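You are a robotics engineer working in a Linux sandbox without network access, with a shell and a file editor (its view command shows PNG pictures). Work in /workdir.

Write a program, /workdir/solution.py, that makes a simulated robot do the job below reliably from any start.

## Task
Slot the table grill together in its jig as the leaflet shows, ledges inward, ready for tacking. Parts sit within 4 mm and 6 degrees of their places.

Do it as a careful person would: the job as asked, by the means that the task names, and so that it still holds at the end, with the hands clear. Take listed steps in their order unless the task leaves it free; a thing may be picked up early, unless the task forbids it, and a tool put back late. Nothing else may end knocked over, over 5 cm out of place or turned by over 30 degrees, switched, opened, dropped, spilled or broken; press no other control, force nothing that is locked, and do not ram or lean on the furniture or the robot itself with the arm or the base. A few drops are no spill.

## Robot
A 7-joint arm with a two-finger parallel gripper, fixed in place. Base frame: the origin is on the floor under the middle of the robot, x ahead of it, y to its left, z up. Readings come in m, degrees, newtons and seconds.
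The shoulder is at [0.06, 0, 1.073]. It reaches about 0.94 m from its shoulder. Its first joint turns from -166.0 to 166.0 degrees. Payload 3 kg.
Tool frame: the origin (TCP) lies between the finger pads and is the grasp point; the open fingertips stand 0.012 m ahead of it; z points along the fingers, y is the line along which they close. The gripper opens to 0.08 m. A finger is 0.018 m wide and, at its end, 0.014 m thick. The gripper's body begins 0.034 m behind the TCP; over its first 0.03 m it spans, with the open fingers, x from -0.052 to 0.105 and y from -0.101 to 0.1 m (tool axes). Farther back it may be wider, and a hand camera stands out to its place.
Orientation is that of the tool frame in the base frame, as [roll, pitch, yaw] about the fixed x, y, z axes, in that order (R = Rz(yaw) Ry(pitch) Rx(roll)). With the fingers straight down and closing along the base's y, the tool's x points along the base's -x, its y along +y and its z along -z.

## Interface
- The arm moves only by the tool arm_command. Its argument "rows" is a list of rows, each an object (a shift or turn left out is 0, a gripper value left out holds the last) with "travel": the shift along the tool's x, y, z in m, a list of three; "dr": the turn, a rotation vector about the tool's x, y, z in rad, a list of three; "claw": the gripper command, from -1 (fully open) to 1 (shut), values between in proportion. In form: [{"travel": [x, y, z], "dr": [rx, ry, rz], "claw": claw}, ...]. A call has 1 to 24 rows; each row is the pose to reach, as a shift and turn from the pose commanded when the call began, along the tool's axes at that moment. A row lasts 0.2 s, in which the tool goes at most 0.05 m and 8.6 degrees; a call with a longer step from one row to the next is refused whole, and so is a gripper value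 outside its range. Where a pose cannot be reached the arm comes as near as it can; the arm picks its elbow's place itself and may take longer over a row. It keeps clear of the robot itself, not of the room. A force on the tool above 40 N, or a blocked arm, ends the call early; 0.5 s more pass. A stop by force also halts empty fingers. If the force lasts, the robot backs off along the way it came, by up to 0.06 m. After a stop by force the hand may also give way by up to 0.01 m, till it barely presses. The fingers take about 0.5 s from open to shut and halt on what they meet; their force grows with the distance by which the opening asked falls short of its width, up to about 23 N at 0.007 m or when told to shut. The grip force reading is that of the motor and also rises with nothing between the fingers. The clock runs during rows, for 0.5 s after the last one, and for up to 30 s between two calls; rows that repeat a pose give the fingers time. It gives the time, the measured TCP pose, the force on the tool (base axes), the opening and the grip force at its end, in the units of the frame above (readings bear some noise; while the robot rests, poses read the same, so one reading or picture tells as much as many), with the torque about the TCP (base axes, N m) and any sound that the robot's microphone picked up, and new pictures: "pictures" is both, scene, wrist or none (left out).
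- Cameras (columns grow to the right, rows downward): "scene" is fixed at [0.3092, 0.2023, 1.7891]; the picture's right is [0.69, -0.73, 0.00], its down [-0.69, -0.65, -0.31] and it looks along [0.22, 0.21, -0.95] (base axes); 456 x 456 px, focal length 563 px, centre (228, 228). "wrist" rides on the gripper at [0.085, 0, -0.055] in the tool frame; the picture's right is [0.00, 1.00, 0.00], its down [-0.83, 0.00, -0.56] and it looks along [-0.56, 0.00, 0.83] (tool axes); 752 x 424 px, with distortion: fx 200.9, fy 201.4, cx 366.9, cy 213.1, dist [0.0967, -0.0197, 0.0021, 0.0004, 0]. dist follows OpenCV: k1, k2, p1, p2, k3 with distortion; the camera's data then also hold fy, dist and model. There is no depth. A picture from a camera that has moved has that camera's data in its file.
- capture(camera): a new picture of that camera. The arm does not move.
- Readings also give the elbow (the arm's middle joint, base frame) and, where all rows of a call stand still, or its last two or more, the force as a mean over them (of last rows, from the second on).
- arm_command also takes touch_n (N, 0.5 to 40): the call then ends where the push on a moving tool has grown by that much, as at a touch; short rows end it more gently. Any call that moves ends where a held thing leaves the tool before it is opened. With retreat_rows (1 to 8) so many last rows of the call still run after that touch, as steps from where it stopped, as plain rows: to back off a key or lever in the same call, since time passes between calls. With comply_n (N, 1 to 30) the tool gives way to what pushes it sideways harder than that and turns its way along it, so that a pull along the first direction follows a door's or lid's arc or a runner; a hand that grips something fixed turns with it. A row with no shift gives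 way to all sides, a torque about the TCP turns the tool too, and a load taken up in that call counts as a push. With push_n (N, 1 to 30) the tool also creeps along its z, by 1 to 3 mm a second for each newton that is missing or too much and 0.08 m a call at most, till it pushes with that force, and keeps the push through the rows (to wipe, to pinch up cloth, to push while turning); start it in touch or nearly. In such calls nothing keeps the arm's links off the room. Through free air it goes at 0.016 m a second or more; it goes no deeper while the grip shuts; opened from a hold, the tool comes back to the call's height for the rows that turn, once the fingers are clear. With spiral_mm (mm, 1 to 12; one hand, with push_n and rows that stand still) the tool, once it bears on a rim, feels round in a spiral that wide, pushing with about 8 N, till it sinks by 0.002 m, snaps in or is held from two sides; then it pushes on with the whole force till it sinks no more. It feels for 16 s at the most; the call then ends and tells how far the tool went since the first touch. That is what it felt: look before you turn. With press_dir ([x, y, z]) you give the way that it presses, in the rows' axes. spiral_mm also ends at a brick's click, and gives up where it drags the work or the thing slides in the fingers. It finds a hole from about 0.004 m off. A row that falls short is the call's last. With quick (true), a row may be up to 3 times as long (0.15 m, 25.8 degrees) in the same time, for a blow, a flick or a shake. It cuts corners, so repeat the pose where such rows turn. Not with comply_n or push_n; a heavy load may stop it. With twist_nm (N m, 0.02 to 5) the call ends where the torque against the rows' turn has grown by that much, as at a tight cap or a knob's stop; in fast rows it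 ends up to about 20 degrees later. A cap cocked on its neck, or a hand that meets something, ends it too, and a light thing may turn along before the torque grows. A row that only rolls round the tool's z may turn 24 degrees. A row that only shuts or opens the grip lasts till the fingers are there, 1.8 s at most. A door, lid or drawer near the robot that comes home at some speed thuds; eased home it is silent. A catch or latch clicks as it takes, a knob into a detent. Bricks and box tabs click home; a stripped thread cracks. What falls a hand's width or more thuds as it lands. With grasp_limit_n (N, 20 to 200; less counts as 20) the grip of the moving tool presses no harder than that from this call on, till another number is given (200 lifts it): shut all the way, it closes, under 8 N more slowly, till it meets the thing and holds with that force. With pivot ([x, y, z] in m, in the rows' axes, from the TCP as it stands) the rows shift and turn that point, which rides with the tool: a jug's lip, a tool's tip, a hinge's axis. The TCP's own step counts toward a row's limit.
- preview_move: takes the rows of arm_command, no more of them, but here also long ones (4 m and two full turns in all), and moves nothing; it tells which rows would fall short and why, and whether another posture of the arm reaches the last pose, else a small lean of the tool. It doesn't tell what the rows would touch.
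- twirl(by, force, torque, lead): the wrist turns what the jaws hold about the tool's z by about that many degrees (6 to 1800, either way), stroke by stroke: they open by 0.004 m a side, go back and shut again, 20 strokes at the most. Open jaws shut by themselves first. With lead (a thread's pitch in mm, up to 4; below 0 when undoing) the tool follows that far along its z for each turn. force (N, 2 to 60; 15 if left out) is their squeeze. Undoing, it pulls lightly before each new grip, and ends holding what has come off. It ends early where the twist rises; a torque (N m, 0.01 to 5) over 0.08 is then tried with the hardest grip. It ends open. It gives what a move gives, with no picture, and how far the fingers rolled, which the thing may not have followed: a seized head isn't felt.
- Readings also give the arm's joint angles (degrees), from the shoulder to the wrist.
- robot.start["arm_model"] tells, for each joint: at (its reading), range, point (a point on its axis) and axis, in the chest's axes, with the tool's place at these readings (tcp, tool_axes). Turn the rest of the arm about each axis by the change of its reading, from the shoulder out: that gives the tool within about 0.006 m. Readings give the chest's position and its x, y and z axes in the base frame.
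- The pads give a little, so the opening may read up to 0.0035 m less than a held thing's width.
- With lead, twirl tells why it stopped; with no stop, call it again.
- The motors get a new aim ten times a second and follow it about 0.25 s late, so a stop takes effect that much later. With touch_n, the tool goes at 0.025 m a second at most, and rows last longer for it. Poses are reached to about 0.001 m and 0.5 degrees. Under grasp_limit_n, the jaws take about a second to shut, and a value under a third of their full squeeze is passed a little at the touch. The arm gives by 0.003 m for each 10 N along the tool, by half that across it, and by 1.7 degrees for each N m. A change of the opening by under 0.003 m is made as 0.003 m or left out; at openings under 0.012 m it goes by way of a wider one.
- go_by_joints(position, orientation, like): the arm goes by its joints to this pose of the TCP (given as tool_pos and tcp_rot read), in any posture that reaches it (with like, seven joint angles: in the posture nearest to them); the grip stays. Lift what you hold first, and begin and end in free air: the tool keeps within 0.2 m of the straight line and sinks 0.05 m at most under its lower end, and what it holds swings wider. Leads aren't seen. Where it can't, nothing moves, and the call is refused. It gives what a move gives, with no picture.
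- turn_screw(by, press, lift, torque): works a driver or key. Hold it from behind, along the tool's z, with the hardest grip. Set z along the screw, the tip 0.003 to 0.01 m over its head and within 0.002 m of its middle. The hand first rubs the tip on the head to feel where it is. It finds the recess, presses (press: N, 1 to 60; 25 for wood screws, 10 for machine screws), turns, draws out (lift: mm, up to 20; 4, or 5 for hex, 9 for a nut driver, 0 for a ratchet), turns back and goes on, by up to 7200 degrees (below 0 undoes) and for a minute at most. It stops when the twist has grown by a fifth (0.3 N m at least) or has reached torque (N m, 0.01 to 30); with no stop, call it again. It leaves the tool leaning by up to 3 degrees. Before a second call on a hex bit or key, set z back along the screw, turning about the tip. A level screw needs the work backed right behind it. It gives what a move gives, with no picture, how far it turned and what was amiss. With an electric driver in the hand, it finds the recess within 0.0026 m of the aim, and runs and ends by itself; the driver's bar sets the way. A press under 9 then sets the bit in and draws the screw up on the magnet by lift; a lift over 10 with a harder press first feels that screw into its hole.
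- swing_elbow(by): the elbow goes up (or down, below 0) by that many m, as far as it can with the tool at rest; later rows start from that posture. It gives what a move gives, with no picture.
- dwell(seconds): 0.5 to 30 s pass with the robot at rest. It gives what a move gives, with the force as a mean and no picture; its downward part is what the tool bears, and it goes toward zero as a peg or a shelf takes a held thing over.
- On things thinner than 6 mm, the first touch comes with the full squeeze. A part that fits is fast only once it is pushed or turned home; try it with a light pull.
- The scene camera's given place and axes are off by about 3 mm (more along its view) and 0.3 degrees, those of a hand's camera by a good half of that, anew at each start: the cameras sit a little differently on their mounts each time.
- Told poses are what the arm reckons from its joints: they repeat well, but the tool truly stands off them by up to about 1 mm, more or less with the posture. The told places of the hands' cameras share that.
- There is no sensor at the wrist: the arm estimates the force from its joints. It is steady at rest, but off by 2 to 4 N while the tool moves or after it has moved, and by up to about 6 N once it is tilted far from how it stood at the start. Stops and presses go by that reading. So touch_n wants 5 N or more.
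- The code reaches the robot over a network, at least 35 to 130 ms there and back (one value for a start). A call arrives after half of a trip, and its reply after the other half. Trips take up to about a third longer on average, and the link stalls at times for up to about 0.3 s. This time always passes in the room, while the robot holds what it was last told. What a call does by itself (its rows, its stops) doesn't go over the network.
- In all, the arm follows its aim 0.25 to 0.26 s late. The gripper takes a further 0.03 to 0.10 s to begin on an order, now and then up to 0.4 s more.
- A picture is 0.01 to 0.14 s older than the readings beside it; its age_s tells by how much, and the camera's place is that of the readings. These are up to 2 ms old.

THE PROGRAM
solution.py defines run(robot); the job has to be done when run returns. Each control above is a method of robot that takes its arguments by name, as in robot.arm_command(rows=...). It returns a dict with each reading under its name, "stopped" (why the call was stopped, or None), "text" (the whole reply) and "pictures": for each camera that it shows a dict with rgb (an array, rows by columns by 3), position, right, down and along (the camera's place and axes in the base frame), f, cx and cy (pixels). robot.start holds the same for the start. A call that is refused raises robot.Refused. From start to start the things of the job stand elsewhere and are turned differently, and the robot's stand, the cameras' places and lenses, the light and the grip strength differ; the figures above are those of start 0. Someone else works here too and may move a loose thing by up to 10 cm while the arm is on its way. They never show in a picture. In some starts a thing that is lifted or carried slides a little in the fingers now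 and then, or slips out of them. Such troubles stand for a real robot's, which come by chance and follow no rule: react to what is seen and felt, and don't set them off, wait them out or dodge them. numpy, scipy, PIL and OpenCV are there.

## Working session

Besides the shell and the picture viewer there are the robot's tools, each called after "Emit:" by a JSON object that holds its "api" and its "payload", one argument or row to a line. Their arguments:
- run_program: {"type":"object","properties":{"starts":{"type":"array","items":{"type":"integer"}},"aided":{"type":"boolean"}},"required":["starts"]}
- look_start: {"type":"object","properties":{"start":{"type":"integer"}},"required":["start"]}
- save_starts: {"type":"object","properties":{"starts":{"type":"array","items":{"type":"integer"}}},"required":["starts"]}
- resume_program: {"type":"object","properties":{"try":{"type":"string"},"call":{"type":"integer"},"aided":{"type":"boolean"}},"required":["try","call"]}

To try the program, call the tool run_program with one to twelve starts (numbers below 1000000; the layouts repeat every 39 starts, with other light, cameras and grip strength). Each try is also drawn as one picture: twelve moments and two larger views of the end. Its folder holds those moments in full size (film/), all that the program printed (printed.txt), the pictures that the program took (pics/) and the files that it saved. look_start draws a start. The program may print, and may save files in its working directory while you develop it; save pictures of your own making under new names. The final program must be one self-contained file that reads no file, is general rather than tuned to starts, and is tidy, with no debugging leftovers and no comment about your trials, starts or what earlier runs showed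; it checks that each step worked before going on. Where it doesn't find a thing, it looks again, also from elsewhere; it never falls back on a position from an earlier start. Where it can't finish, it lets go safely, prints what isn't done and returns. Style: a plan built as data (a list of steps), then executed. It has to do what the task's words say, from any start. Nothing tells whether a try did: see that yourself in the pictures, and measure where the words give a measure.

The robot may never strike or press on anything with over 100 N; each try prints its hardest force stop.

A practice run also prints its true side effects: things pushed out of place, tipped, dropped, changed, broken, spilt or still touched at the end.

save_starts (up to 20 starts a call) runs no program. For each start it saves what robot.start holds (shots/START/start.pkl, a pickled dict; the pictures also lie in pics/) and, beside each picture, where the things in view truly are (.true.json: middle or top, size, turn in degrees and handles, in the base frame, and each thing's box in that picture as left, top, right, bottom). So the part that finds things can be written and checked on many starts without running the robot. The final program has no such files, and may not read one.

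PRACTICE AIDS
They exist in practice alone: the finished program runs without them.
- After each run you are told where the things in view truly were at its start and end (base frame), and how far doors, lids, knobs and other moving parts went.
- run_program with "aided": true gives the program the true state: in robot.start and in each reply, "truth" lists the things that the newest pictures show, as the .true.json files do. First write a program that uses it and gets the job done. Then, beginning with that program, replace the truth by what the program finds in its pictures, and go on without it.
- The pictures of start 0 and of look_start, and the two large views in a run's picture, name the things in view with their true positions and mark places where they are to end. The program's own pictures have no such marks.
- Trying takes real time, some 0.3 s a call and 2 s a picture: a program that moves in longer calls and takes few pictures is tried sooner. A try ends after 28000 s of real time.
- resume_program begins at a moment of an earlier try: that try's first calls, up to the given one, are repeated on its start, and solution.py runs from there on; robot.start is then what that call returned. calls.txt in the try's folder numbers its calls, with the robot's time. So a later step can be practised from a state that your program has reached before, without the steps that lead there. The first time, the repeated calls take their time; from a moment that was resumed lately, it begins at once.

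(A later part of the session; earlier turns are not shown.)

```bash
cd /workdir; cat src/35_volume.py src/40_arm.py
```

```text
VOXEL = 5


def hemisphere(count):
    """Directions spread evenly over the upper half of a sphere."""
    height, turn = (np.arange(count) + 0.5) / count, np.arange(count) * np.pi * (3 - np.sqrt(5))
    return np.c_[np.sqrt(1 - height ** 2) * np.cos(turn), np.sqrt(1 - height ** 2) * np.sin(turn), height]


def attitudes(count, spins):
    """Rotations that point the z axis in so many ways and turn about it by these angles."""
    ups = np.vstack([hemisphere(count // 2), -hemisphere(count // 2)])
    angles = [(heading(up), np.degrees(np.arccos(up[2])), spin) for up in ups for spin in spins]
    return Rotation.from_euler('ZYZ', angles, degrees=True).as_matrix()


def thinned(points, spacing):
    """Indices of points that keep this far apart."""
    tree, free, kept = cKDTree(points), np.ones(len(points), bool), []
    for index in range(len(points)):
        if free[index]:
            kept.append(index)
            free[tree.query_ball_point(points[index], spacing)] = False
    return kept


WAYS = hemisphere(48)
BARE, RED = len(WAYS), len(WAYS) + 1
PAIRS = np.triu_indices(3)


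@cache
def probes(shape):
    """Points of a shape, the way its edge runs at each, the layer to ask where there is none, and weights."""
    lines = [*shape.edge_table[:, :2], *(cylinder[:2] for cylinder in shape.cylinders)]
    lines = sorted((line for line in lines if norm(line[1] - line[0]) > 7), key=lambda line: -norm(line[1] - line[0]))
    marks = np.array([np.r_[a + share * (b - a), unit(b - a)] for a, b in lines
                      for share in np.linspace(0, 1, 2 * int(norm(b - a) / 10) + 3)[1::2]])
    marks = marks[thinned(np.c_[marks[:, :3], 9 * abs(marks[:, 3:])], 7)]
    groups = [(marks[:, :3], -1, 1)]
    if shape not in (PLATE_RACK, ROD_RACK):
        groups.append((shape.cloud[::-1][thinned(shape.cloud[::-1], 12 if shape in (ROD, HANDLE) else 22)], BARE, -0.2))
    if shape is HANDLE:
        groups.append((lattice([44], span(30, 10), [11])[:, :3], RED, 0.2))
    points = np.vstack([group[0] for group in groups])
    ways = np.vstack([marks[:, 3:], np.zeros((len(points) - len(marks), 3))])
    layers, weights = np.array([(layer, weight / len(group)) for group, layer, weight in groups for _ in group]).T
    return points, ways, layers.astype(int), weights.astype(np.float32)


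def best_distinct(things, spacing, most):
    """The best of these things, leaving out each that nearly coincides with a better one."""
    things = sorted(things, key=lambda thing: -thing.score)[:1000]
    if not things:
        return []
    shape = things[0].shape
    marks = [np.r_[apply(thing.pose, shape.middle), (thing.pose[:3, :3] * shape.cloud.std(0) @ thing.pose[:3, :3].T).flat,
                   5 * thing.pose[:3, 2] * (shape is not ROD), 5 * thing.pose[:3, 1] * (shape in (END, HANDLE))]
             for thing in things]
    return [things[index] for index in thinned(np.array(marks), spacing)[:most]]


class Volume:
    """For each cell of a box: how clearly the views show an edge that runs each way, bare wood, or red."""

    def __init__(self, views, low, high, known, clutter):
        self.views, self.known, self.low = views, known, np.array(low, float)
        cells = np.stack(np.meshgrid(*map(np.arange, low, high, [VOXEL] * 3), indexing='ij'), -1).transpose(2, 0, 1, 3)
        total, weights = np.zeros((8, *cells.shape[:3]), np.float32), 1e-3
        for view in views:
            pixels, inside = view.project(cells.reshape(-1, *cells.shape[2:]))
            signs = [cv2.remap(sign, pixels.astype(np.float32), None, cv2.INTER_LINEAR)
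                     for sign in self.signs(view, clutter)]
            *signs, free = np.reshape(signs, (9, *cells.shape[:3]))
            weight = inside.reshape(free.shape) * free * np.minimum(200 / norm(cells - view.eye, axis=3), 1.2) ** 3
            total, weights = total + np.array(signs) * weight.astype(np.float32), weights + weight
        total /= weights + 0.2
        forms = (WAYS[:, PAIRS[0]] * WAYS[:, PAIRS[1]] * np.where(PAIRS[0] == PAIRS[1], 1, 2)).astype(np.float32)
        layers = (*(np.maximum(np.tensordot(form, total[:6], 1), 0) ** 1.5 for form in forms), *total[6:])
        self.cells = np.array([(200 * ndimage.gaussian_filter(layer, 0.6)).astype(np.int16) for layer in layers])

    def signs(self, view, clutter):
        """Pictures of the edges that nothing known accounts for, of bare wood, of red, and of the clear view."""
        smooth = cv2.GaussianBlur(16 * np.sqrt(view.colour + 8), None, 0.8)
        dx, dy = cv2.Sobel(smooth, -1, 1, 0) / 4, cv2.Sobel(smooth, -1, 0, 1) / 4
        xx, xy, yy = (cv2.GaussianBlur((a * b).sum(2), None, 0.7) for a, b in ((dx, dx), (dx, dy), (dy, dy)))
        change, turn = np.hypot(xx - yy, 2 * xy) ** 0.5, np.arctan2(2 * xy, xx - yy) / 2
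        columns, rows = np.indices(turn.shape, np.float32)[::-1]
        beside = [cv2.remap(change, columns + k * np.cos(turn), rows + k * np.sin(turn), cv2.INTER_LINEAR)
                  for k in (1, -1)]
        explained = view.covered([thing for thing in self.known if thing.shape in (ROD, HANDLE)])
        for points in (clutter, *(view.outline(thing, self.known, 2)[0] for thing in self.known)):
            pixels, inside = view.project(points)
            for pixel in np.round(pixels[inside]).astype(int).tolist():
                cv2.circle(explained, pixel, 4 if points is clutter else 2, 1, -1)
        strength = np.clip((change - 4) / 8, 0, 1) * (change >= np.maximum(*beside)) * (1 - explained)
        normal = unit(np.cross(view.rays, np.dstack([-np.sin(turn), np.cos(turn), 0 * turn])))
        run, normal = (v @ np.float32(view.camera[:3, :3].T) for v in (unit(np.cross(normal, view.rays)), normal))
        density = np.maximum(cv2.GaussianBlur(strength, None, 2.2), 0.14)
        forms = [cv2.GaussianBlur(strength * (run[..., a] * run[..., b] - 2 * normal[..., a] * normal[..., b]), None, 2.2)
                 / density for a, b in zip(*PAIRS)]
        red = np.clip((redness(cv2.blur(view.tint, (3, 3))) - 0.1) / 0.12, 0, 1) * (1 - explained)
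        return np.float32([*forms, cv2.erode(view.bare, np.ones((7, 7))), red, 1 - view.covered(())])

    def scan(self, shape, turns, heights):
        """For each rotation the places that the cells speak for most, with the lowest point between these heights."""
        points, ways, layers, weights = probes(shape)
        first, last = (np.array(heights) - self.low[2]).astype(int) // VOXEL
        found = []
        for turn in turns:
            spots = points @ turn.T
            corner = spots.min(0) - (0, 0, first * VOXEL)
            steps = np.round((spots - corner) / VOXEL).astype(int)
            a, b, c = np.minimum(np.roll(self.cells.shape[1:], -1) - steps.max(0), (999, 999, last - first + 1))
            if min(a, b, c) < 1:
                continue
            which = np.where(layers < 0, abs(ways @ turn.T @ WAYS.T).argmax(1), layers)
            scores = sum(weight * sum(self.cells[k, z:z + c, x:x + a, y:y + b] for k, (x, y, z)
                                      in zip(which[weights == weight], steps[weights == weight]))
                         for weight in np.unique(weights))
            for _ in range(1 if len(turns) > 200 else 4):
                z, x, y = np.unravel_index(scores.argmax(), scores.shape)
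                found.append(Thing(shape, placed(self.low - corner + VOXEL * np.array([x, y, z]), turn), scores.max()))
                scores[:, max(x - 3, 0):x + 4, max(y - 3, 0):y + 4] = -999
        return found

    def polish(self, thing, spread):
        """Shift and turn a thing by ever smaller random steps to where the cells speak for it most."""
        points, ways, layers, weights = probes(thing.shape)
        T, random = thing.pose @ pose(thing.shape.middle), np.random.default_rng(0)
        for scale in (1, 0.7, 0.5, 0.3):
            steps = scale * np.minimum(spread, 4) * random.normal(size=(150, 6)) * (np.arange(150) > 0)[:, None]
            turns = Rotation.from_rotvec(np.radians(steps[:, 3:])).as_matrix().transpose(0, 2, 1)
            x, y, z = ((apply(T, (points - thing.shape.middle) @ turns + steps[:, None, :3]) - self.low) / VOXEL).T
            which = np.where(layers < 0, abs(ways @ T[:3, :3].T @ WAYS.T).argmax(1), layers)[:, None] + 0 * x
            scores = weights @ ndimage.map_coordinates(self.cells, (which, z, x, y), float, order=1)
            T = T @ nudge(steps[scores.argmax()])
        return Thing(thing.shape, T @ pose(-thing.shape.middle), scores.max())

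    def guesses(self, shape, turns, heights, spread, flips, most):
        """The few distinct poses of a shape that the cells speak for most."""
        found = best_distinct(self.scan(shape, turns, heights), 15, 30)
        middle = pose(shape.middle)
        found = [self.polish(Thing(shape, thing.pose @ middle @ flip @ inv(middle)), spread)
                 for thing in found for flip in flips]
        return best_distinct(found, 7, most)


ANYHOW = (6, 6, 6, 8, 8, 8)


def settle_anyhow(views, guess, known):
    """Fit a part to the views in all six freedoms."""
    views = nearest_views(views, guess.middle, 6)
    if guess.shape is ROD:
        return trace_rod(views, guess.pose, known)
    near = [-2.5, 0, 2.5]
    guesses = search(views, guess, lattice(*[near] * 6), known, 1, guess.shape.middle)
    thing = best_fit(views, [guess, *guesses], ANYHOW, known, reaches=(5, 4, 3, 2, 1.5))
    thing.score *= np.clip((solidity(views, thing) - 0.55) / 0.25, 0, 1)
    tilt = np.cross(thing.pose[:3, 1], (0, 0, np.sign(thing.pose[2, 1])))
    if guess.shape in PLATES and norm(tilt) < 0.04:
        thing.pose = pose(thing.middle) @ nudge(np.r_[0, 0, 0, np.degrees(tilt)]) @ pose(-thing.middle) @ thing.pose
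    thing.pose = shifted(thing.pose, z=np.clip(-thing.cloud[:, 2].min(), 0, 3))
    return thing


def slit_shows(views, handle, others):
    """How clearly the views show the dark slit of a handle's hook where this pose has it; below 0 if they do not."""
    mouth = [((0, y, 0), (0, 0, -1)) for y in span(12, 3)]
    sides = [((0, 15 * side, z), (0, side, 0)) for side in (1, -1) for z in (5, 8, 11)]
    points, normals = np.array(mouth + sides, float).transpose(1, 0, 2)
    across, total = span(6, 0.75), 0
    for view in views:
        spots = apply(handle.pose, points + normals)
        facing = np.sum(unit(view.eye - spots) * (normals @ handle.pose[:3, :3].T), 1)
        pixels, inside = view.project(apply(handle.pose, points[:, None] + np.outer(across, (1, 0, 0))))
        seen = inside.all(1) & (facing > 0.3)
        for blocker in (handle, view.fingers, *others):
            seen &= ~hidden(spots, view.eye, blocker.mesh)
        light = cv2.remap(view.colour.mean(2), pixels.astype(np.float32), None, cv2.INTER_LINEAR) + 10
        rims = np.minimum(light[:, across < -2].max(1), light[:, across > 2].max(1))
        total += np.sum(seen * facing * (np.minimum(1 - light[:, abs(across) < 2].min(1) / rims, 0.45) - 0.2))
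    return total


def right_way_up(views, handle, others):
    """A handle looks nearly the same when turned over, but for its slit."""
    turned = Thing(HANDLE, handle.pose @ pose((0, 0, 24), roll=180))
    if slit_shows(views, turned, others) > slit_shows(views, handle, others):
        return settle_anyhow(views, turned, others)
    return handle


def strays(views, shape, middle, half, known, clutter, bench):
    """Parts of this shape that lie anyhow in an area of the bench."""
    volume = Volume(views, (*np.subtract(middle, half), -2), (*np.add(middle, half), 170), known, clutter)
    if shape is ROD:
        turns, flips = [pose(yaw=heading(way), pitch=-np.degrees(np.arcsin(way[2])))[:3, :3] for way in hemisphere(500)], []
    else:
        turns = attitudes(110, range(0, 360, 20)) if shape is HANDLE else attitudes(260, range(0, 360, 12))[:3900]
        flips = [pose(roll=180), pose(pitch=180), pose(yaw=180)][:3 if shape is END else 1]
    guesses = volume.guesses(shape, turns, (-2, 118), ANYHOW, [np.eye(4), *flips], 10)
    return [settle_anyhow(views, guess, known) for guess in guesses if depth_in(bench, guess.middle[:2]) > -5]


# ---------------------------------------------------------------- the arm

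SHOULDER = np.array([60., 0, 1073])
NEAREST, FARTHEST = 218, 708
FOREARM_RADIUS = 68


class Slipped(Trouble):
    """The held part has left the fingers."""


class Bumped(Trouble):
    """The hand has met something where the way seemed free."""


def lean_and_yaw(T):
    """A base frame tool pose as its lean from the vertical and its yaw within the last joint's range."""
    axis = np.cross([0, 0, -1.], T[:3, 2])
    lean = unit(axis) * np.arctan2(norm(axis), -T[2, 2])
    upright = Rotation.from_rotvec(-lean).as_matrix() @ (T @ DOWN)[:3, :3]
    bearing = heading(T[:3, 3] - SHOULDER)
    return lean, bearing + (heading(upright[:, 0]) - bearing + 135) % 360 - 135


class Arm:
    """The robot, moved and read in the frame of the bench; holding is the width between its pads, or 0."""

    def __init__(self, robot):
        self.robot, self.reading = robot, robot.start
        self.frame, self.mount = np.eye(4), MOUNT
        self.aim, self.holding = self.told, 0

    @property
    def told(self):
        return pose(np.array(self.reading['tool_pos']) * 1000, *self.reading['tcp_rot'][::-1])

    @property
    def tool(self):
        return inv(self.frame) @ self.told

    @property
    def commanded(self):
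        return inv(self.frame) @ self.aim

    @property
    def lag(self):
        return norm(offset(self.aim, self.told)[:3])

    @property
    def gap(self):
        return self.reading['finger_gap'] * 1000

    @property
    def shoulder(self):
        return apply(inv(self.frame), SHOULDER)

    def wrist(self, T):
        """Where the wrist's middle stands for this tool pose."""
        flange = T[:3, 3] - 207 * T[:3, 2] - self.shoulder
        return self.shoulder + flange - 88 * unit(flange - flange @ T[:3, 2] * T[:3, 2])

    def stretch(self, T):
        return norm(self.wrist(T) - self.shoulder)

    def forearm(self, T):
        """The middles of balls that enclose the wrist and the end of the forearm."""
        inward = unit(self.shoulder - self.wrist(T))
        across = unit(np.cross(inward, T[:3, 2]))
        return self.wrist(T) + [a * inward + b * across for a in (0, 80) for b in (-80, 0, 80)]

    def reaches(self, T):
        roll = lean_and_yaw(self.frame @ T)[1] - heading((self.frame @ T)[:3, 3] - SHOULDER)
        return NEAREST < self.stretch(T) < FARTHEST and -112 < roll < 202

    def path(self, A, B, step=40):
        """The poses on the straight way from A to B, one for each row."""
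        start, goal = self.frame @ A, self.frame @ B
        (lean, yaw), (end_lean, end_yaw) = lean_and_yaw(start), lean_and_yaw(goal)
        way = goal[:3, 3] - start[:3, 3]
        count = int(max(norm(way) / step, (abs(end_yaw - yaw) + np.degrees(norm(end_lean - lean))) / 7.5)) + 1
        shares = np.cumsum(np.r_[0.4, np.ones(count), 0.4] if count > 2 else np.ones(count))
        return [inv(self.frame) @ nudge(np.r_[start[:3, 3] + k * way, np.degrees(lean + k * (end_lean - lean))])
                @ hand((0, 0, 0), yaw + k * (end_yaw - yaw)) for k in shares / shares[-1]]

    def command(self, rows, **options):
        try:
            self.reading = self.robot.arm_command(rows=rows, **options)
        except self.robot.Refused as refusal:
            raise Trouble(f'a move was refused: {refusal}')

    def check_hold(self):
        if self.holding and (self.gap < self.holding / 2 or 'left the tool' in (self.reading['stopped'] or '')):
            self.holding = 0
            raise Slipped('the part slipped out of the fingers')

    def follow(self, path, gap=None, **options):
        """Send the rows of a path, with one gap for all or one for each; tells whether the robot stopped on the way."""
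        grips = [{} if each is None else {'claw': 1 - float(each) / 40} for each in np.broadcast_to(gap, len(path))]
        for first in range(0, len(path), 24):
            steps = [offset(self.commanded, stop) for stop in path[first:first + 24]]
            rows = [{'travel': (step[:3] / 1000).tolist(), 'dr': np.radians(step[3:]).tolist(), **grip}
                    for step, grip in zip(steps, grips[first:])]
            self.command(rows, **options)
            stopped = self.reading['stopped']
            self.aim = self.told if stopped else self.aim @ nudge(steps[-1])
            self.check_hold()
            if stopped or self.lag > 8:
                return bool(stopped)
        return False

    def go(self, path, gap=None):
        """Follow a path through free air."""
        for allowed in (2.5, 6):
            if self.follow(path, gap):
                raise Bumped(f'the arm was stopped ({self.reading["stopped"]})')
            if self.lag < allowed:
                return
            if norm(self.reading['wrist_force']) > 8:
                raise Bumped('the hand met something')
            if norm((self.tool - path[-1])[:3, 3]) > 15:
                break
            self.aim = self.told
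            path = self.path(self.commanded, path[-1])
        self.aim = self.told
        raise Trouble('the arm does not reach that far')

    def move(self, T, step=40, gap=None):
        self.go(self.path(self.commanded, T, step), gap)

    def feel(self, T, step=3, touch=7):
        """Go slowly to T or till the hand meets something; tells whether it did."""
        return self.follow(self.path(self.commanded, T, step), touch_n=touch) or self.lag > 4

    def trim(self, T, point=(0, 0, 0)):
        """Correct the tool till a point of it stands as it would at T; gives the shift that takes."""
        for _ in range(3):
            miss = apply(T, point) - apply(self.tool, point)
            if norm(miss * (1, 1, 0.6)) < 0.75:
                break
            self.move(shifted(self.commanded, *np.clip(0.8 * miss, -3, 3)))
        return (self.commanded - T)[:3, 3]

    def raise_elbow(self):
        """Bring the elbow back up where it has wandered to one side."""
        elbow = np.array(self.reading['elbow']) * 1000 - SHOULDER
        wrist = apply(self.told, (0, 0, -207)) - SHOULDER
        if abs(elbow @ unit(np.cross(wrist, (0, 0, 1)))) > 90:
            self.reading = self.robot.swing_elbow(by=0.3)
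            self.check_hold()

    def grip(self, gap):
        self.command([{'claw': 1 - gap / 40}] * 2)

    def look(self):
        """A picture of the hand camera, with the arm at rest."""
        self.command([{}], pictures='wrist')
        self.check_hold()
        picture = self.reading['pictures']['wrist']
        tool = inv(self.frame) @ placed(self.told[:3, 3], camera_axes(picture) @ MOUNT[:3, :3].T)
        return View(picture, tool @ self.mount, tool, self.gap)

    def overview(self):
        picture = self.robot.capture(camera='scene')['pictures']['scene']
        return View(picture, inv(self.frame) @ placed(np.array(picture['position']) * 1000, camera_axes(picture)))
```

```bash
cd /workdir; sed -n 280,296p src/60_job.py; cat dev/d.py; cat dev/build.sh dev/drop.sh; cat dev/t_log.py; cat dev/t_drop.py 2>/dev/null; ls dev; ls runs | tail -30; nproc
```

```text
        for cost, grasp in itertools.islice(kind.ranked(part.pose), 0, None, stride):
            if cost >= least:
                break
            T = part.pose @ grasp.pose
            cost += self.fit_cost(room, T, grasp.opening)
            if cost < least:
                cost += REGRASP * kind.regrasps(grasp) + tried_before(T, self.failed_grasps)
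            if target and cost < least:
                cost += min(self.best_turn(room, target, grasp, grasp.grip)[1] / 4, 8)
            if cost < least:
                best, least = grasp, cost
        return best, least

    def reach_in(self, T, gap, height, deeper=0):
        """Feel the way down to T from so high above it, and deeper till the fingers just touch."""
        arm, above = self.arm, shifted(T, *height * way_up(T))
        self.travel(above, gap)
import sys,pickle,glob,time,os; sys.path.insert(0,'/workdir/dev')
from prog import *
import prog
np.set_printoptions(suppress=True,precision=2,linewidth=190)
def unpack(d):
    return View(dict(d['pic'],rgb=cv2.imdecode(d['png'],1)),d['camera'],d['tool'],d['gap'])
def survey(s):
    d=pickle.load(open(sorted(glob.glob(f'/workdir/runs/*_start{s}/survey.pkl'))[-1],'rb')); d['views']=[unpack(v) for v in d['views']]
    j,m=calibrate(d['views'][:7],np.eye(4)); d['frame']=d['frame']@j.pose; d['mount']=m
    for v in d['views']: v.tool=inv(j.pose)@v.tool; v.camera=v.tool@m
    return d
def overlay(view,things,others=(),K=2,crop=True,size=(900,600),gain=1.3):
    im=cv2.convertScaleAbs(cv2.resize(view.rgb[:,:,::-1],None,fx=K,fy=K,interpolation=cv2.INTER_CUBIC),alpha=gain); all_=[]
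    for t in things:
        X,D=view.outline(t,[o for o in others if o is not t])
        if not len(X): continue
        w=view.match(X,D,1.5)[1]; uv=view.project(X)[0]; all_.append(uv)
        for q,ww in zip(uv,w): cv2.circle(im,tuple(np.round((q+0.5)*K-0.5).astype(int).tolist()),max(1,K//2),(0,255,0) if ww>0.3 else (0,0,255),-1)
    if crop and all_:
        uv=np.vstack(all_); lo=np.maximum(uv.min(0)-15,0).astype(int)*K; hi=(uv.max(0)+15).astype(int)*K; im=im[lo[1]:hi[1],lo[0]:hi[0]]
    return fitin(im,size)
def fitin(im,size):
    k=min(size[0]/im.shape[1],size[1]/im.shape[0]); im=cv2.resize(im,None,fx=k,fy=k,interpolation=cv2.INTER_AREA); c=np.zeros((size[1],size[0],3),np.uint8); c[:im.shape[0],:im.shape[1]]=im[:size[1],:size[0]]; return c
def show(ims,n=2,name='a'):
    ims=list(ims)
    while len(ims)%n: ims.append(0*ims[0])
    cv2.imwrite(f'/workdir/v/{name}.png',np.vstack([np.hstack(ims[i:i+n]) for i in range(0,len(ims),n)]))
NAMES={'grill rod':(ROD,(0,0,0)),'grill handle':(HANDLE,(24.5,0,12)),'charcoal plate':(CHARCOAL,(0,0,14)),'end plate':(END,(0,6,52.5)),'side plate':(SIDE,(0,0,32.5))}
def truth_of(d,shape):
    out=[]
    for t in d['truth']:
        if t['name'] in NAMES and NAMES[t['name']][0] is shape: out.append(inv(d['frame'])@pose(np.array(t['centre'])*1000,t.get('yaw',0))@pose(-np.array(NAMES[t['name']][1])))
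    return out
def report(d,shape,things):
    TT=truth_of(d,shape); out=[]
    for t in things:
        e=min((offset(T,t.pose) for T in TT),key=lambda e:norm(e[:3]),default=None)
        ok=e is not None and norm(e[:3])<20
        out.append(f"{getattr(t,'strength',0):.2f}/{t.score:.2f}"+(f"[{e[0]:.1f} {e[1]:.1f} {e[2]:.1f} {(heading(t.pose[:,0])-heading(min(TT,key=lambda T:norm(T[:3,3]-t.at))[:,0])+90)%180-90:.1f}]" if ok else f" X({t.at[0]:.0f},{t.at[1]:.0f},{t.at[2]:.0f},{heading(t.pose[:,0]):.0f})"))
    return f'({len(TT)}) '+'  '.join(out)
class Fake:
    def __init__(s): s.start=pickle.load(open('/workdir/shots/0/start.pkl','rb'))
def job_of(d):
    j=Job(Fake(),[p for _,p in PLACES]); j.arm.frame=d['frame']; j.arm.mount=d['mount']; j.take_stock(d['views']); return j
def planview(j,views,K=1):
    m=Map(views,*BENCH_AREA); im=np.ascontiguousarray(np.clip(m.layer(8)*[120,95,70],0,255).astype(np.uint8)[::-1,::-1,::-1]); top=m.cells[-1,-1]
    px=lambda P:np.round((top-P[:,:2])/CELL).astype(int)
    for z,c in ((21,(0,255,0)),(45,(0,255,255)),(61,(0,128,255)),(101,(0,0,255))):
        q=px(j.clutter[j.clutter[:,2]==z]); im[q[:,0],q[:,1]]=c
    for t in j.things: cv2.polylines(im,[cv2.convexHull(px(t.cloud)[:,::-1].astype(np.int32))],True,(255,0,255))
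    cv2.polylines(im,[px(j.bench)[:,::-1].astype(np.int32)],True,(255,255,0))
    return im
SHAPES=dict(JIG=JIG,END=END,SIDE=SIDE,CHARCOAL=CHARCOAL,ROD=ROD,HANDLE=HANDLE,ROD_RACK=ROD_RACK,PLATE_RACK=PLATE_RACK)
def sname(sh): return next(k for k,v in SHAPES.items() if v is sh)
def fp(T): return '('+' '.join(f'{v:.1f}' for v in T[:3,3])+' | '+' '.join(f'{v:.1f}' for v in Rotation.from_matrix(T[:3,:3]).as_euler('ZYX',degrees=True))+')'
def fmt(a): return f'{sname(a.shape)}{fp(a.pose)}s{a.score:.2f}' if isinstance(a,Thing) else '['+', '.join(map(fmt,a))+']'
class Run:
    def __init__(s,name):
        s.dir=sorted(glob.glob(f'/workdir/runs/{name}' if '_' in str(name) else f'/workdir/runs/*_start{name}'))[-1]
        s.d=pickle.load(open(s.dir+'/views.pkl','rb')); s.raw=s.d['views']; s.frame=s.d['frame']; s.mount=s.d['mount']
    def view(s,n):
        r=s.raw[n]; v=unpack(r); v.tool=inv(s.frame)@r['frame']@v.tool; v.camera=v.tool@s.mount; return v
    def views(s,ns): return [s.view(n) for n in ns]
    def survey(s):
        n=0
        while n<len(s.raw) and s.raw[n]['stack'][0] in('measure_jig','survey') : n+=1
        return s.views([i for i in range(n) if 'spot_jig' not in s.raw[i]['stack']])
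    def things(s,n,kinds=('fixtures','loose','fitted')):
        r=s.raw[n]; out=[]
        for k in kinds: out+=[Thing(PLACES[t[0]][1].shape if k=='fitted' else SHAPES[t[0]],t[1]) for t in r[k]]
        return out
    def held(s,n):
        h=s.raw[n]['held'][0]; return Thing(SHAPES[h[0]],s.view(n).tool@h[1])
    def truth(s,n,shape): return truth_of(dict(truth=s.raw[n]['truth'],frame=s.frame),shape)
    def job(s,n):
        j=Job(Fake(),[p for _,p in PLACES]); j.arm.frame=s.frame; j.arm.mount=s.mount; r=s.raw[n]
        j.fixtures=s.things(n,['fixtures']); j.loose=s.things(n,['loose']); j.fitted={PLACES[i][1]:Thing(PLACES[i][1].shape,T) for i,T in r['fitted']}
        j.clutter=r.get('clutter',s.d['clutter']); j.bench=s.d['bench']; j.arm.aim=s.frame@s.view(n).tool; return j
#!/bin/bash
# build.sh [tail.py]: solution.py from src parts (+ optional development tail)
cd /workdir; cat src/*.py > dev/prog.py
cat dev/prog.py $1 > solution.py
python -m py_compile solution.py && wc -l solution.py
#!/bin/bash
# drop.sh "[[('END',0)],...]": build with the logging tail and deliberate drops
cd /workdir; (cat dev/t_log.py; sed "s/__DROPS__/$1/" dev/t_drop.py) > dev/t_tmp.py; dev/build.sh dev/t_tmp.py


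# ======== development tail
import pickle,time,functools,traceback
np.set_printoptions(suppress=True,precision=1,linewidth=190)
LOG=[]; VIEWS=[]; STACK=[]; STATE={}
def pack(v):
    return dict(png=cv2.imencode('.png',v.rgb)[1],camera=v.camera,tool=v.tool,gap=v.gap,pic=dict(f=v.focal[0],fy=v.focal[1],cx=v.centre[0],cy=v.centre[1],dist=v.distortion))
SHAPES=dict(JIG=JIG,END=END,SIDE=SIDE,CHARCOAL=CHARCOAL,ROD=ROD,HANDLE=HANDLE,ROD_RACK=ROD_RACK,PLATE_RACK=PLATE_RACK)
def sname(sh): return next(k for k,v in SHAPES.items() if v is sh)
def fp(T): return '('+' '.join(f'{v:.1f}' for v in T[:3,3])+' | '+' '.join(f'{v:.1f}' for v in Rotation.from_matrix(T[:3,:3]).as_euler('ZYX',degrees=True))+')'
def ft(T): return 'tool'+fp(T@DOWN)
def fmt(a):
    if isinstance(a,Thing): return f'{sname(a.shape)}{fp(a.pose)}s{a.score:.2f}'
    if isinstance(a,Grasp): return f'G{fp(a.pose@DOWN)} o{a.opening:.0f} w{a.width} a{a.askew} c{a.cost:.1f}'
    if isinstance(a,np.ndarray) and a.shape==(4,4): return fp(a)
    if isinstance(a,(list,tuple)): return '['+', '.join(fmt(x) for x in a)+']'
    if isinstance(a,View): return f'v{getattr(a,"n","?")}'
    if isinstance(a,(float,np.floating)): return f'{a:.2f}'
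    if isinstance(a,Room): return 'room'
    return str(a)
def log(*a):
    job=STATE.get('job'); LOG.append(f"{job.arm.reading['t'] if job else 0:6.1f} c{STATE.get('calls',0):<4d}"+' '*len(STACK)+' '.join(str(x) for x in a))
def things_of(job):
    f=lambda L:[(sname(t.shape),t.pose.copy(),t.score) for t in L]
    return dict(fixtures=f(job.fixtures),loose=f(job.loose),fitted=[(job.places.index(p),t.pose.copy()) for p,t in job.fitted.items()],held=f([job.held]) if job.held else None)
def wrap(cls,name,enter=True,after=None):
    if not hasattr(cls,name): return
    old=getattr(cls,name)
    @functools.wraps(old)
    def new(self,*a,**k):
        if enter: log(name,*map(fmt,a),*(f'{x}={fmt(y)}' for x,y in k.items()))
        STACK.append(name); t0=time.process_time()
        try: r=old(self,*a,**k)
        except Exception as e:
            STACK.pop(); log(name,'!!',type(e).__name__,e); raise
        STACK.pop(); dt=time.process_time()-t0
        if r is not None or after or dt>3: log(name,*([] if enter else map(fmt,a)),'->',fmt(r),after(self,*a) if after else '',f'cpu {dt:.0f}' if dt>3 else '')
        return r
    setattr(cls,name,new)
_init=Job.__init__
def init(self,*a,**k): _init(self,*a,**k); STATE['job']=self
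Job.__init__=init
_look=Arm.look
def look(self,*a,**k):
    v=_look(self,*a,**k); v.n=len(VIEWS); job=STATE['job']
    VIEWS.append(dict(pack(v),stack=list(STACK),t=self.reading['t'],truth=self.reading.get('truth'),frame=self.frame.copy(),mount=self.mount.copy(),clutter=job.clutter,first_clutter=job.first_clutter,lost=[(sname(t.shape),t.pose) for t in job.lost],**things_of(job)))
    log('look',v.n,ft(v.tool),f'gap {v.gap:.1f}'); return v
Arm.look=look
_cmd=Arm.command
def cmd(self,rows,**o):
    _cmd(self,rows,**o); STATE['calls']=STATE.get('calls',0)+1; r=self.reading
    if r['stopped'] or 'sound' in r['text'] or 'heard' in r['text']: log('   STOP',(r['stopped'] or '').replace('the force on the tool changed by as much as was asked','touch').split(';')[0],ft(self.tool),'F',r['wrist_force'],f'gap {self.gap:.1f}',[l for l in r['text'].split('\n') if 'sound' in l or 'heard' in l])
    elif STATE.get('verbose',1) and not o.get('pictures'): log('   .',len(rows),ft(self.tool),'F',r['wrist_force'],f"gap {self.gap:.1f} {r['grasp_force']}N J",[int(j) for j in r['joint angles']])
Arm.command=cmd
for n in 'measure_jig survey clear_jig fit take pick put hover lay_aside recover lower mesh_side_plate release check locate feel_to line_up check_grill withdraw push dip_charcoal_plate plan_push set_down'.split(): wrap(Job,n)
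wrap(Job,'take_stock',False,lambda j,v:'\n'+'\n'.join('              '+fmt(t) for t in j.things))
def true_held(j):
    C={'grill rod':(ROD,(0,0,0)),'grill handle':(HANDLE,(24.5,0,12)),'charcoal plate':(CHARCOAL,(0,0,14)),'end plate':(END,(0,6,52.5)),'side plate':(SIDE,(0,0,32.5))}
    for t in j.arm.reading.get('truth') or []:
        if t['name'] in C and C[t['name']][0] is j.held.shape:
            e=apply(inv(j.arm.told),np.array(t['centre'])*1000)-apply(j.held.pose,C[t['name']][1])
            if norm(e)<30: return f"true-seen {e} tilt {t['tilt']}"
    return ''
wrap(Job,'read_grip',False,lambda j,*a:fmt(j.held)+' '+true_held(j))
wrap(Job,'inspect',False,lambda j,p,*a:"OK" if p in j.fitted else "NO")
wrap(Job,'plan_grasp',False) if 0 else None
_strays=strays
def strays(views,shape,*a):
    r=_strays(views,shape,*a); log('strays',sname(shape),a[0],fmt(sorted(r,key=lambda t:-t.score)[:3])); return r
_re=Arm.raise_elbow
def re_(self):
    r=self.reading; _re(self)
    if r is not self.reading: STATE['calls']+=1; log('elbow',r['joint angles'],'->',self.reading['joint angles'],self.reading['stopped'],ft(self.tool),'lag',round(self.lag,1))
Arm.raise_elbow=re_
for st in PLAN:
    if hasattr(Job,st.action.__name__): st.action=getattr(Job,st.action.__name__)
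_run=run
def run(robot):
    t0=time.process_time()
    try: _run(robot)
    except SystemExit: pass
    except Exception: print(traceback.format_exc()[-700:])
    job=STATE['job']; print('time',job.arm.reading['t'],'cpu',round(time.process_time()-t0),'views',len(VIEWS),'calls',STATE.get('calls'))
    open('log.txt','w').write('\n'.join(LOG))
    pickle.dump(dict(views=VIEWS,frame=job.arm.frame,mount=job.arm.mount,clutter=job.clutter,bench=job.bench),open('views.pkl','wb'))

# ======== deliberate drops
DROPS=__DROPS__
_go=Arm.go
def go(self,path,gap=None):
    job=STATE['job']
    if 'rng' not in STATE:
        STATE['rng']=rng=np.random.default_rng(int(self.robot.start['pictures']['scene']['rgb'][::7,::7].sum()))
        STATE['todo']=[list(d) for d in DROPS[rng.integers(len(DROPS))]]
    if job.held and STACK and STACK[-1]=='hover' and len(path)>3:
        for d in STATE['todo']:
            if d[0]==sname(job.held.shape) and d[1]==sum(p.shape is job.held.shape for p in job.fitted) and 'fit' in STACK and 'lay_aside' not in STACK:
                STATE['todo'].remove(d); i=int(STATE['rng'].integers(max(2,len(path)//4),len(path)))
                first=max(0,i-20)
                if first: self.follow(path[:first])
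                steps=[offset(self.commanded,s) for s in path[first:i+2]]
                rows=[{'travel':(s[:3]/1000).tolist(),'dr':np.radians(s[3:]).tolist(),**({'claw':1-min(80,job.grasp.width+9)/40} if k+first>=i else {})} for k,s in enumerate(steps)]
                self.command(rows); self.aim=self.told
                print('DROP',d,fp(path[i]@job.held.pose)); log('DROP',d,fp(path[i]@job.held.pose))
                self.holding=0; raise Slipped('dropped on purpose')
    _go(self,path,gap)
Arm.go=go
_chk=Job.check
def chk(j,place,*a):
    r=_chk(j,place,*a)
    if r and STATE.get('todo')==[] and not any(not upright(p) and p.shape is not ROD for p in j.loose) and not j.lost and not j.wanted(place.shape): print('ENOUGH'); raise SystemExit
    return r
Job.check=chk
L.sh
S.sh
a_.py
b_.py
ba.py
build.sh
core.py
d.py
drop.sh
e.py
e1.py
e10.py
e2.py
e3.py
e4.py
e5.py
e6.py
e7.py
e8.py
e9.py
geo.py
lay.py
lib0.py
m1.py
m2.py
m3.py
m4.py
m5.py
prog.py
resume.py
sheet.py
sub.py
t_drop.py
t_hand.py
t_log.py
t_stop.py
t_survey.py
t_tmp.py
x.py
018_start22
018_start24
018_start28
018_start7
018_start8
019_start22
019_start24
019_start28
019_start35
019_start36
019_start37
019_start38
019_start7
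020_start0
020_start1
020_start14
020_start2
020_start28
020_start3
020_start38
020_start7
021_start2
022_start15
022_start16
022_start17
022_start18
022_start19
022_start21
022_start23
022_start26
2
```

```bash
cd /workdir; sed -n 274,281p src/60_job.py; cat dev/a_.py; cat dev/resume.py; cat dev/S.sh dev/L.sh
```

```text
                 + abs(heading((T @ inv(relative) @ DOWN)[:3, 0])) / 360 for T in poses]
        return poses[np.argmin(costs)], min(costs)

    def plan_grasp(self, part, room, target=None, limit=np.inf, stride=1):
        """The best grasp of a part and its cost; one that cannot take it straight to the target costs more."""
        kind, best, least = KINDS[part.shape], None, limit
        for cost, grasp in itertools.islice(kind.ranked(part.pose), 0, None, stride):
            if cost >= least:
from d import *
def trial(run,shape,width):
    r=Run(run); n=[i for i,x in enumerate(r.raw) if 'locate' in x['stack']][-1]; j=r.job(n)
    parts=[t for t in j.parts(shape) if not upright(t)] or j.parts(shape); part=parts[0]
    g,c=j.plan_grasp(part,j.room(part)); print(run,fmt(part),'w',g.width,round(c))
    j.loose.remove(part); j.grasp=g; j.held=Thing(shape,g.grip)
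    def sd(T,p,*a):
        g,c=j.plan_grasp(p,j.room(*filter(upright,j.parts(shape)))); T=p.pose@g.pose
        print('  ->',fmt(p),'then',fp(T@DOWN),'askew',g.askew,'open',round(g.opening),'cost',round(c,1),'stretch',round(j.arm.stretch(T)))
    j.set_down=sd; t0=time.time(); j.lay_aside(); print('  cpu',round(time.time()-t0))
for run in ('022_start15','022_start19','022_start21'): trial(run,END,67)
for run in ('020_start2','020_start38'): trial(run,SIDE,65)
"""resume.py run view [extra tail] : build solution.py so that it goes on from that view of an earlier try"""
import sys,pickle,base64,zlib,subprocess,numpy as np
run,n=sys.argv[1],int(sys.argv[2]); d=pickle.load(open(f'/workdir/runs/{run}/views.pkl','rb')); r=d['views'][n]
st={k:r[k] for k in ('frame','mount','fixtures','loose','fitted','lost')}
st.update(bench=d['bench'],clutter=np.float16(r['clutter']),first_clutter=np.float16(r['first_clutter']),surveyed='survey' not in r['stack'])
calls=[l.split() for l in open(f'/workdir/runs/{run}/calls.txt')]
call=min((c for c in calls if c[0].isdigit()),key=lambda c:abs(float(c[1])-r['t']))
tail=open('/workdir/dev/t_log.py').read()+f'''
import base64,zlib
_S=pickle.loads(zlib.decompress(base64.b64decode({base64.b64encode(zlib.compress(pickle.dumps(st)))!r})))
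_init2=Job.__init__
def init2(j,*a):
    _init2(j,*a); T=lambda L:[Thing(SHAPES[t[0]],*t[1:]) for t in L]
    j.arm.frame,j.arm.mount,j.bench=_S['frame'],_S['mount'],_S['bench']; j.clutter,j.first_clutter=np.float64(_S['clutter']),np.float64(_S['first_clutter'])
    j.fixtures,j.loose,j.lost=T(_S['fixtures']),T(_S['loose']),T(_S['lost']); j.fitted={{j.places[i]:Thing(j.places[i].shape,P) for i,P in _S['fitted']}}
    j.measured=j.cleared=True; j.surveyed=_S['surveyed']
Job.__init__=init2
'''+''.join(open(f).read() if f.endswith('.py') else f+'\n' for f in sys.argv[3:])
open('/workdir/dev/t_tmp.py','w').write(tail); subprocess.run(['/workdir/dev/build.sh','dev/t_tmp.py']); print(run,'call',call,r['stack'])
#!/bin/bash
# S.sh run pattern lines: short log
awk "/$2/&&!f{f=1} f" /workdir/runs/$1/log.txt | grep -v '  \. \|feel_to\|line_up\| -> True  $\|> None  cpu\| release$\| hover \| check \| locate [A-Z]\| take \| lower \| look [0-9]\|^          \| elbow \|take_stock\|check_grill\| survey$\|plan_push \|^ *[0-9.]* c[0-9]* *\(fit\|take\|put\|clear_jig\) !!\|OK $\| fit [A-Z]\|: touch\| lay_aside$\|_plate ' | sed 's/<bound.*//; s/stopped in row/r/; s/, [A-Z]*([^)]*)s[0-9.]*\]$/]/; s/^ *//; s/  */ /g; s/\.[0-9]\([ )]\)/\1/g; s/Trouble //; s/-0 /0 /g; s/ c[0-9]* / /' | cut -c1-150 | head -${3:-40}
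#!/bin/bash
# L.sh start pattern [lines] [all]: the log of the newest run of a start from the first line that matches
d=$(ls -d /workdir/runs/*_start$1 | tail -1); [ -d /workdir/runs/$1 ] && d=/workdir/runs/$1
if [ -n "$4" ]; then awk "/$2/&&!f{f=1} f" $d/log.txt | cut -c1-190 | head -${3:-40}
else awk "/$2/&&!f{f=1} f" $d/log.txt | grep -v '  \. \|feel_to\|plan_grasp\|line_up\| -> True  $\|> None  cpu\| release$\| hover \| check \| locate [A-Z]\| take \| lower ' | cut -c1-190 | head -${3:-40}; fi
```

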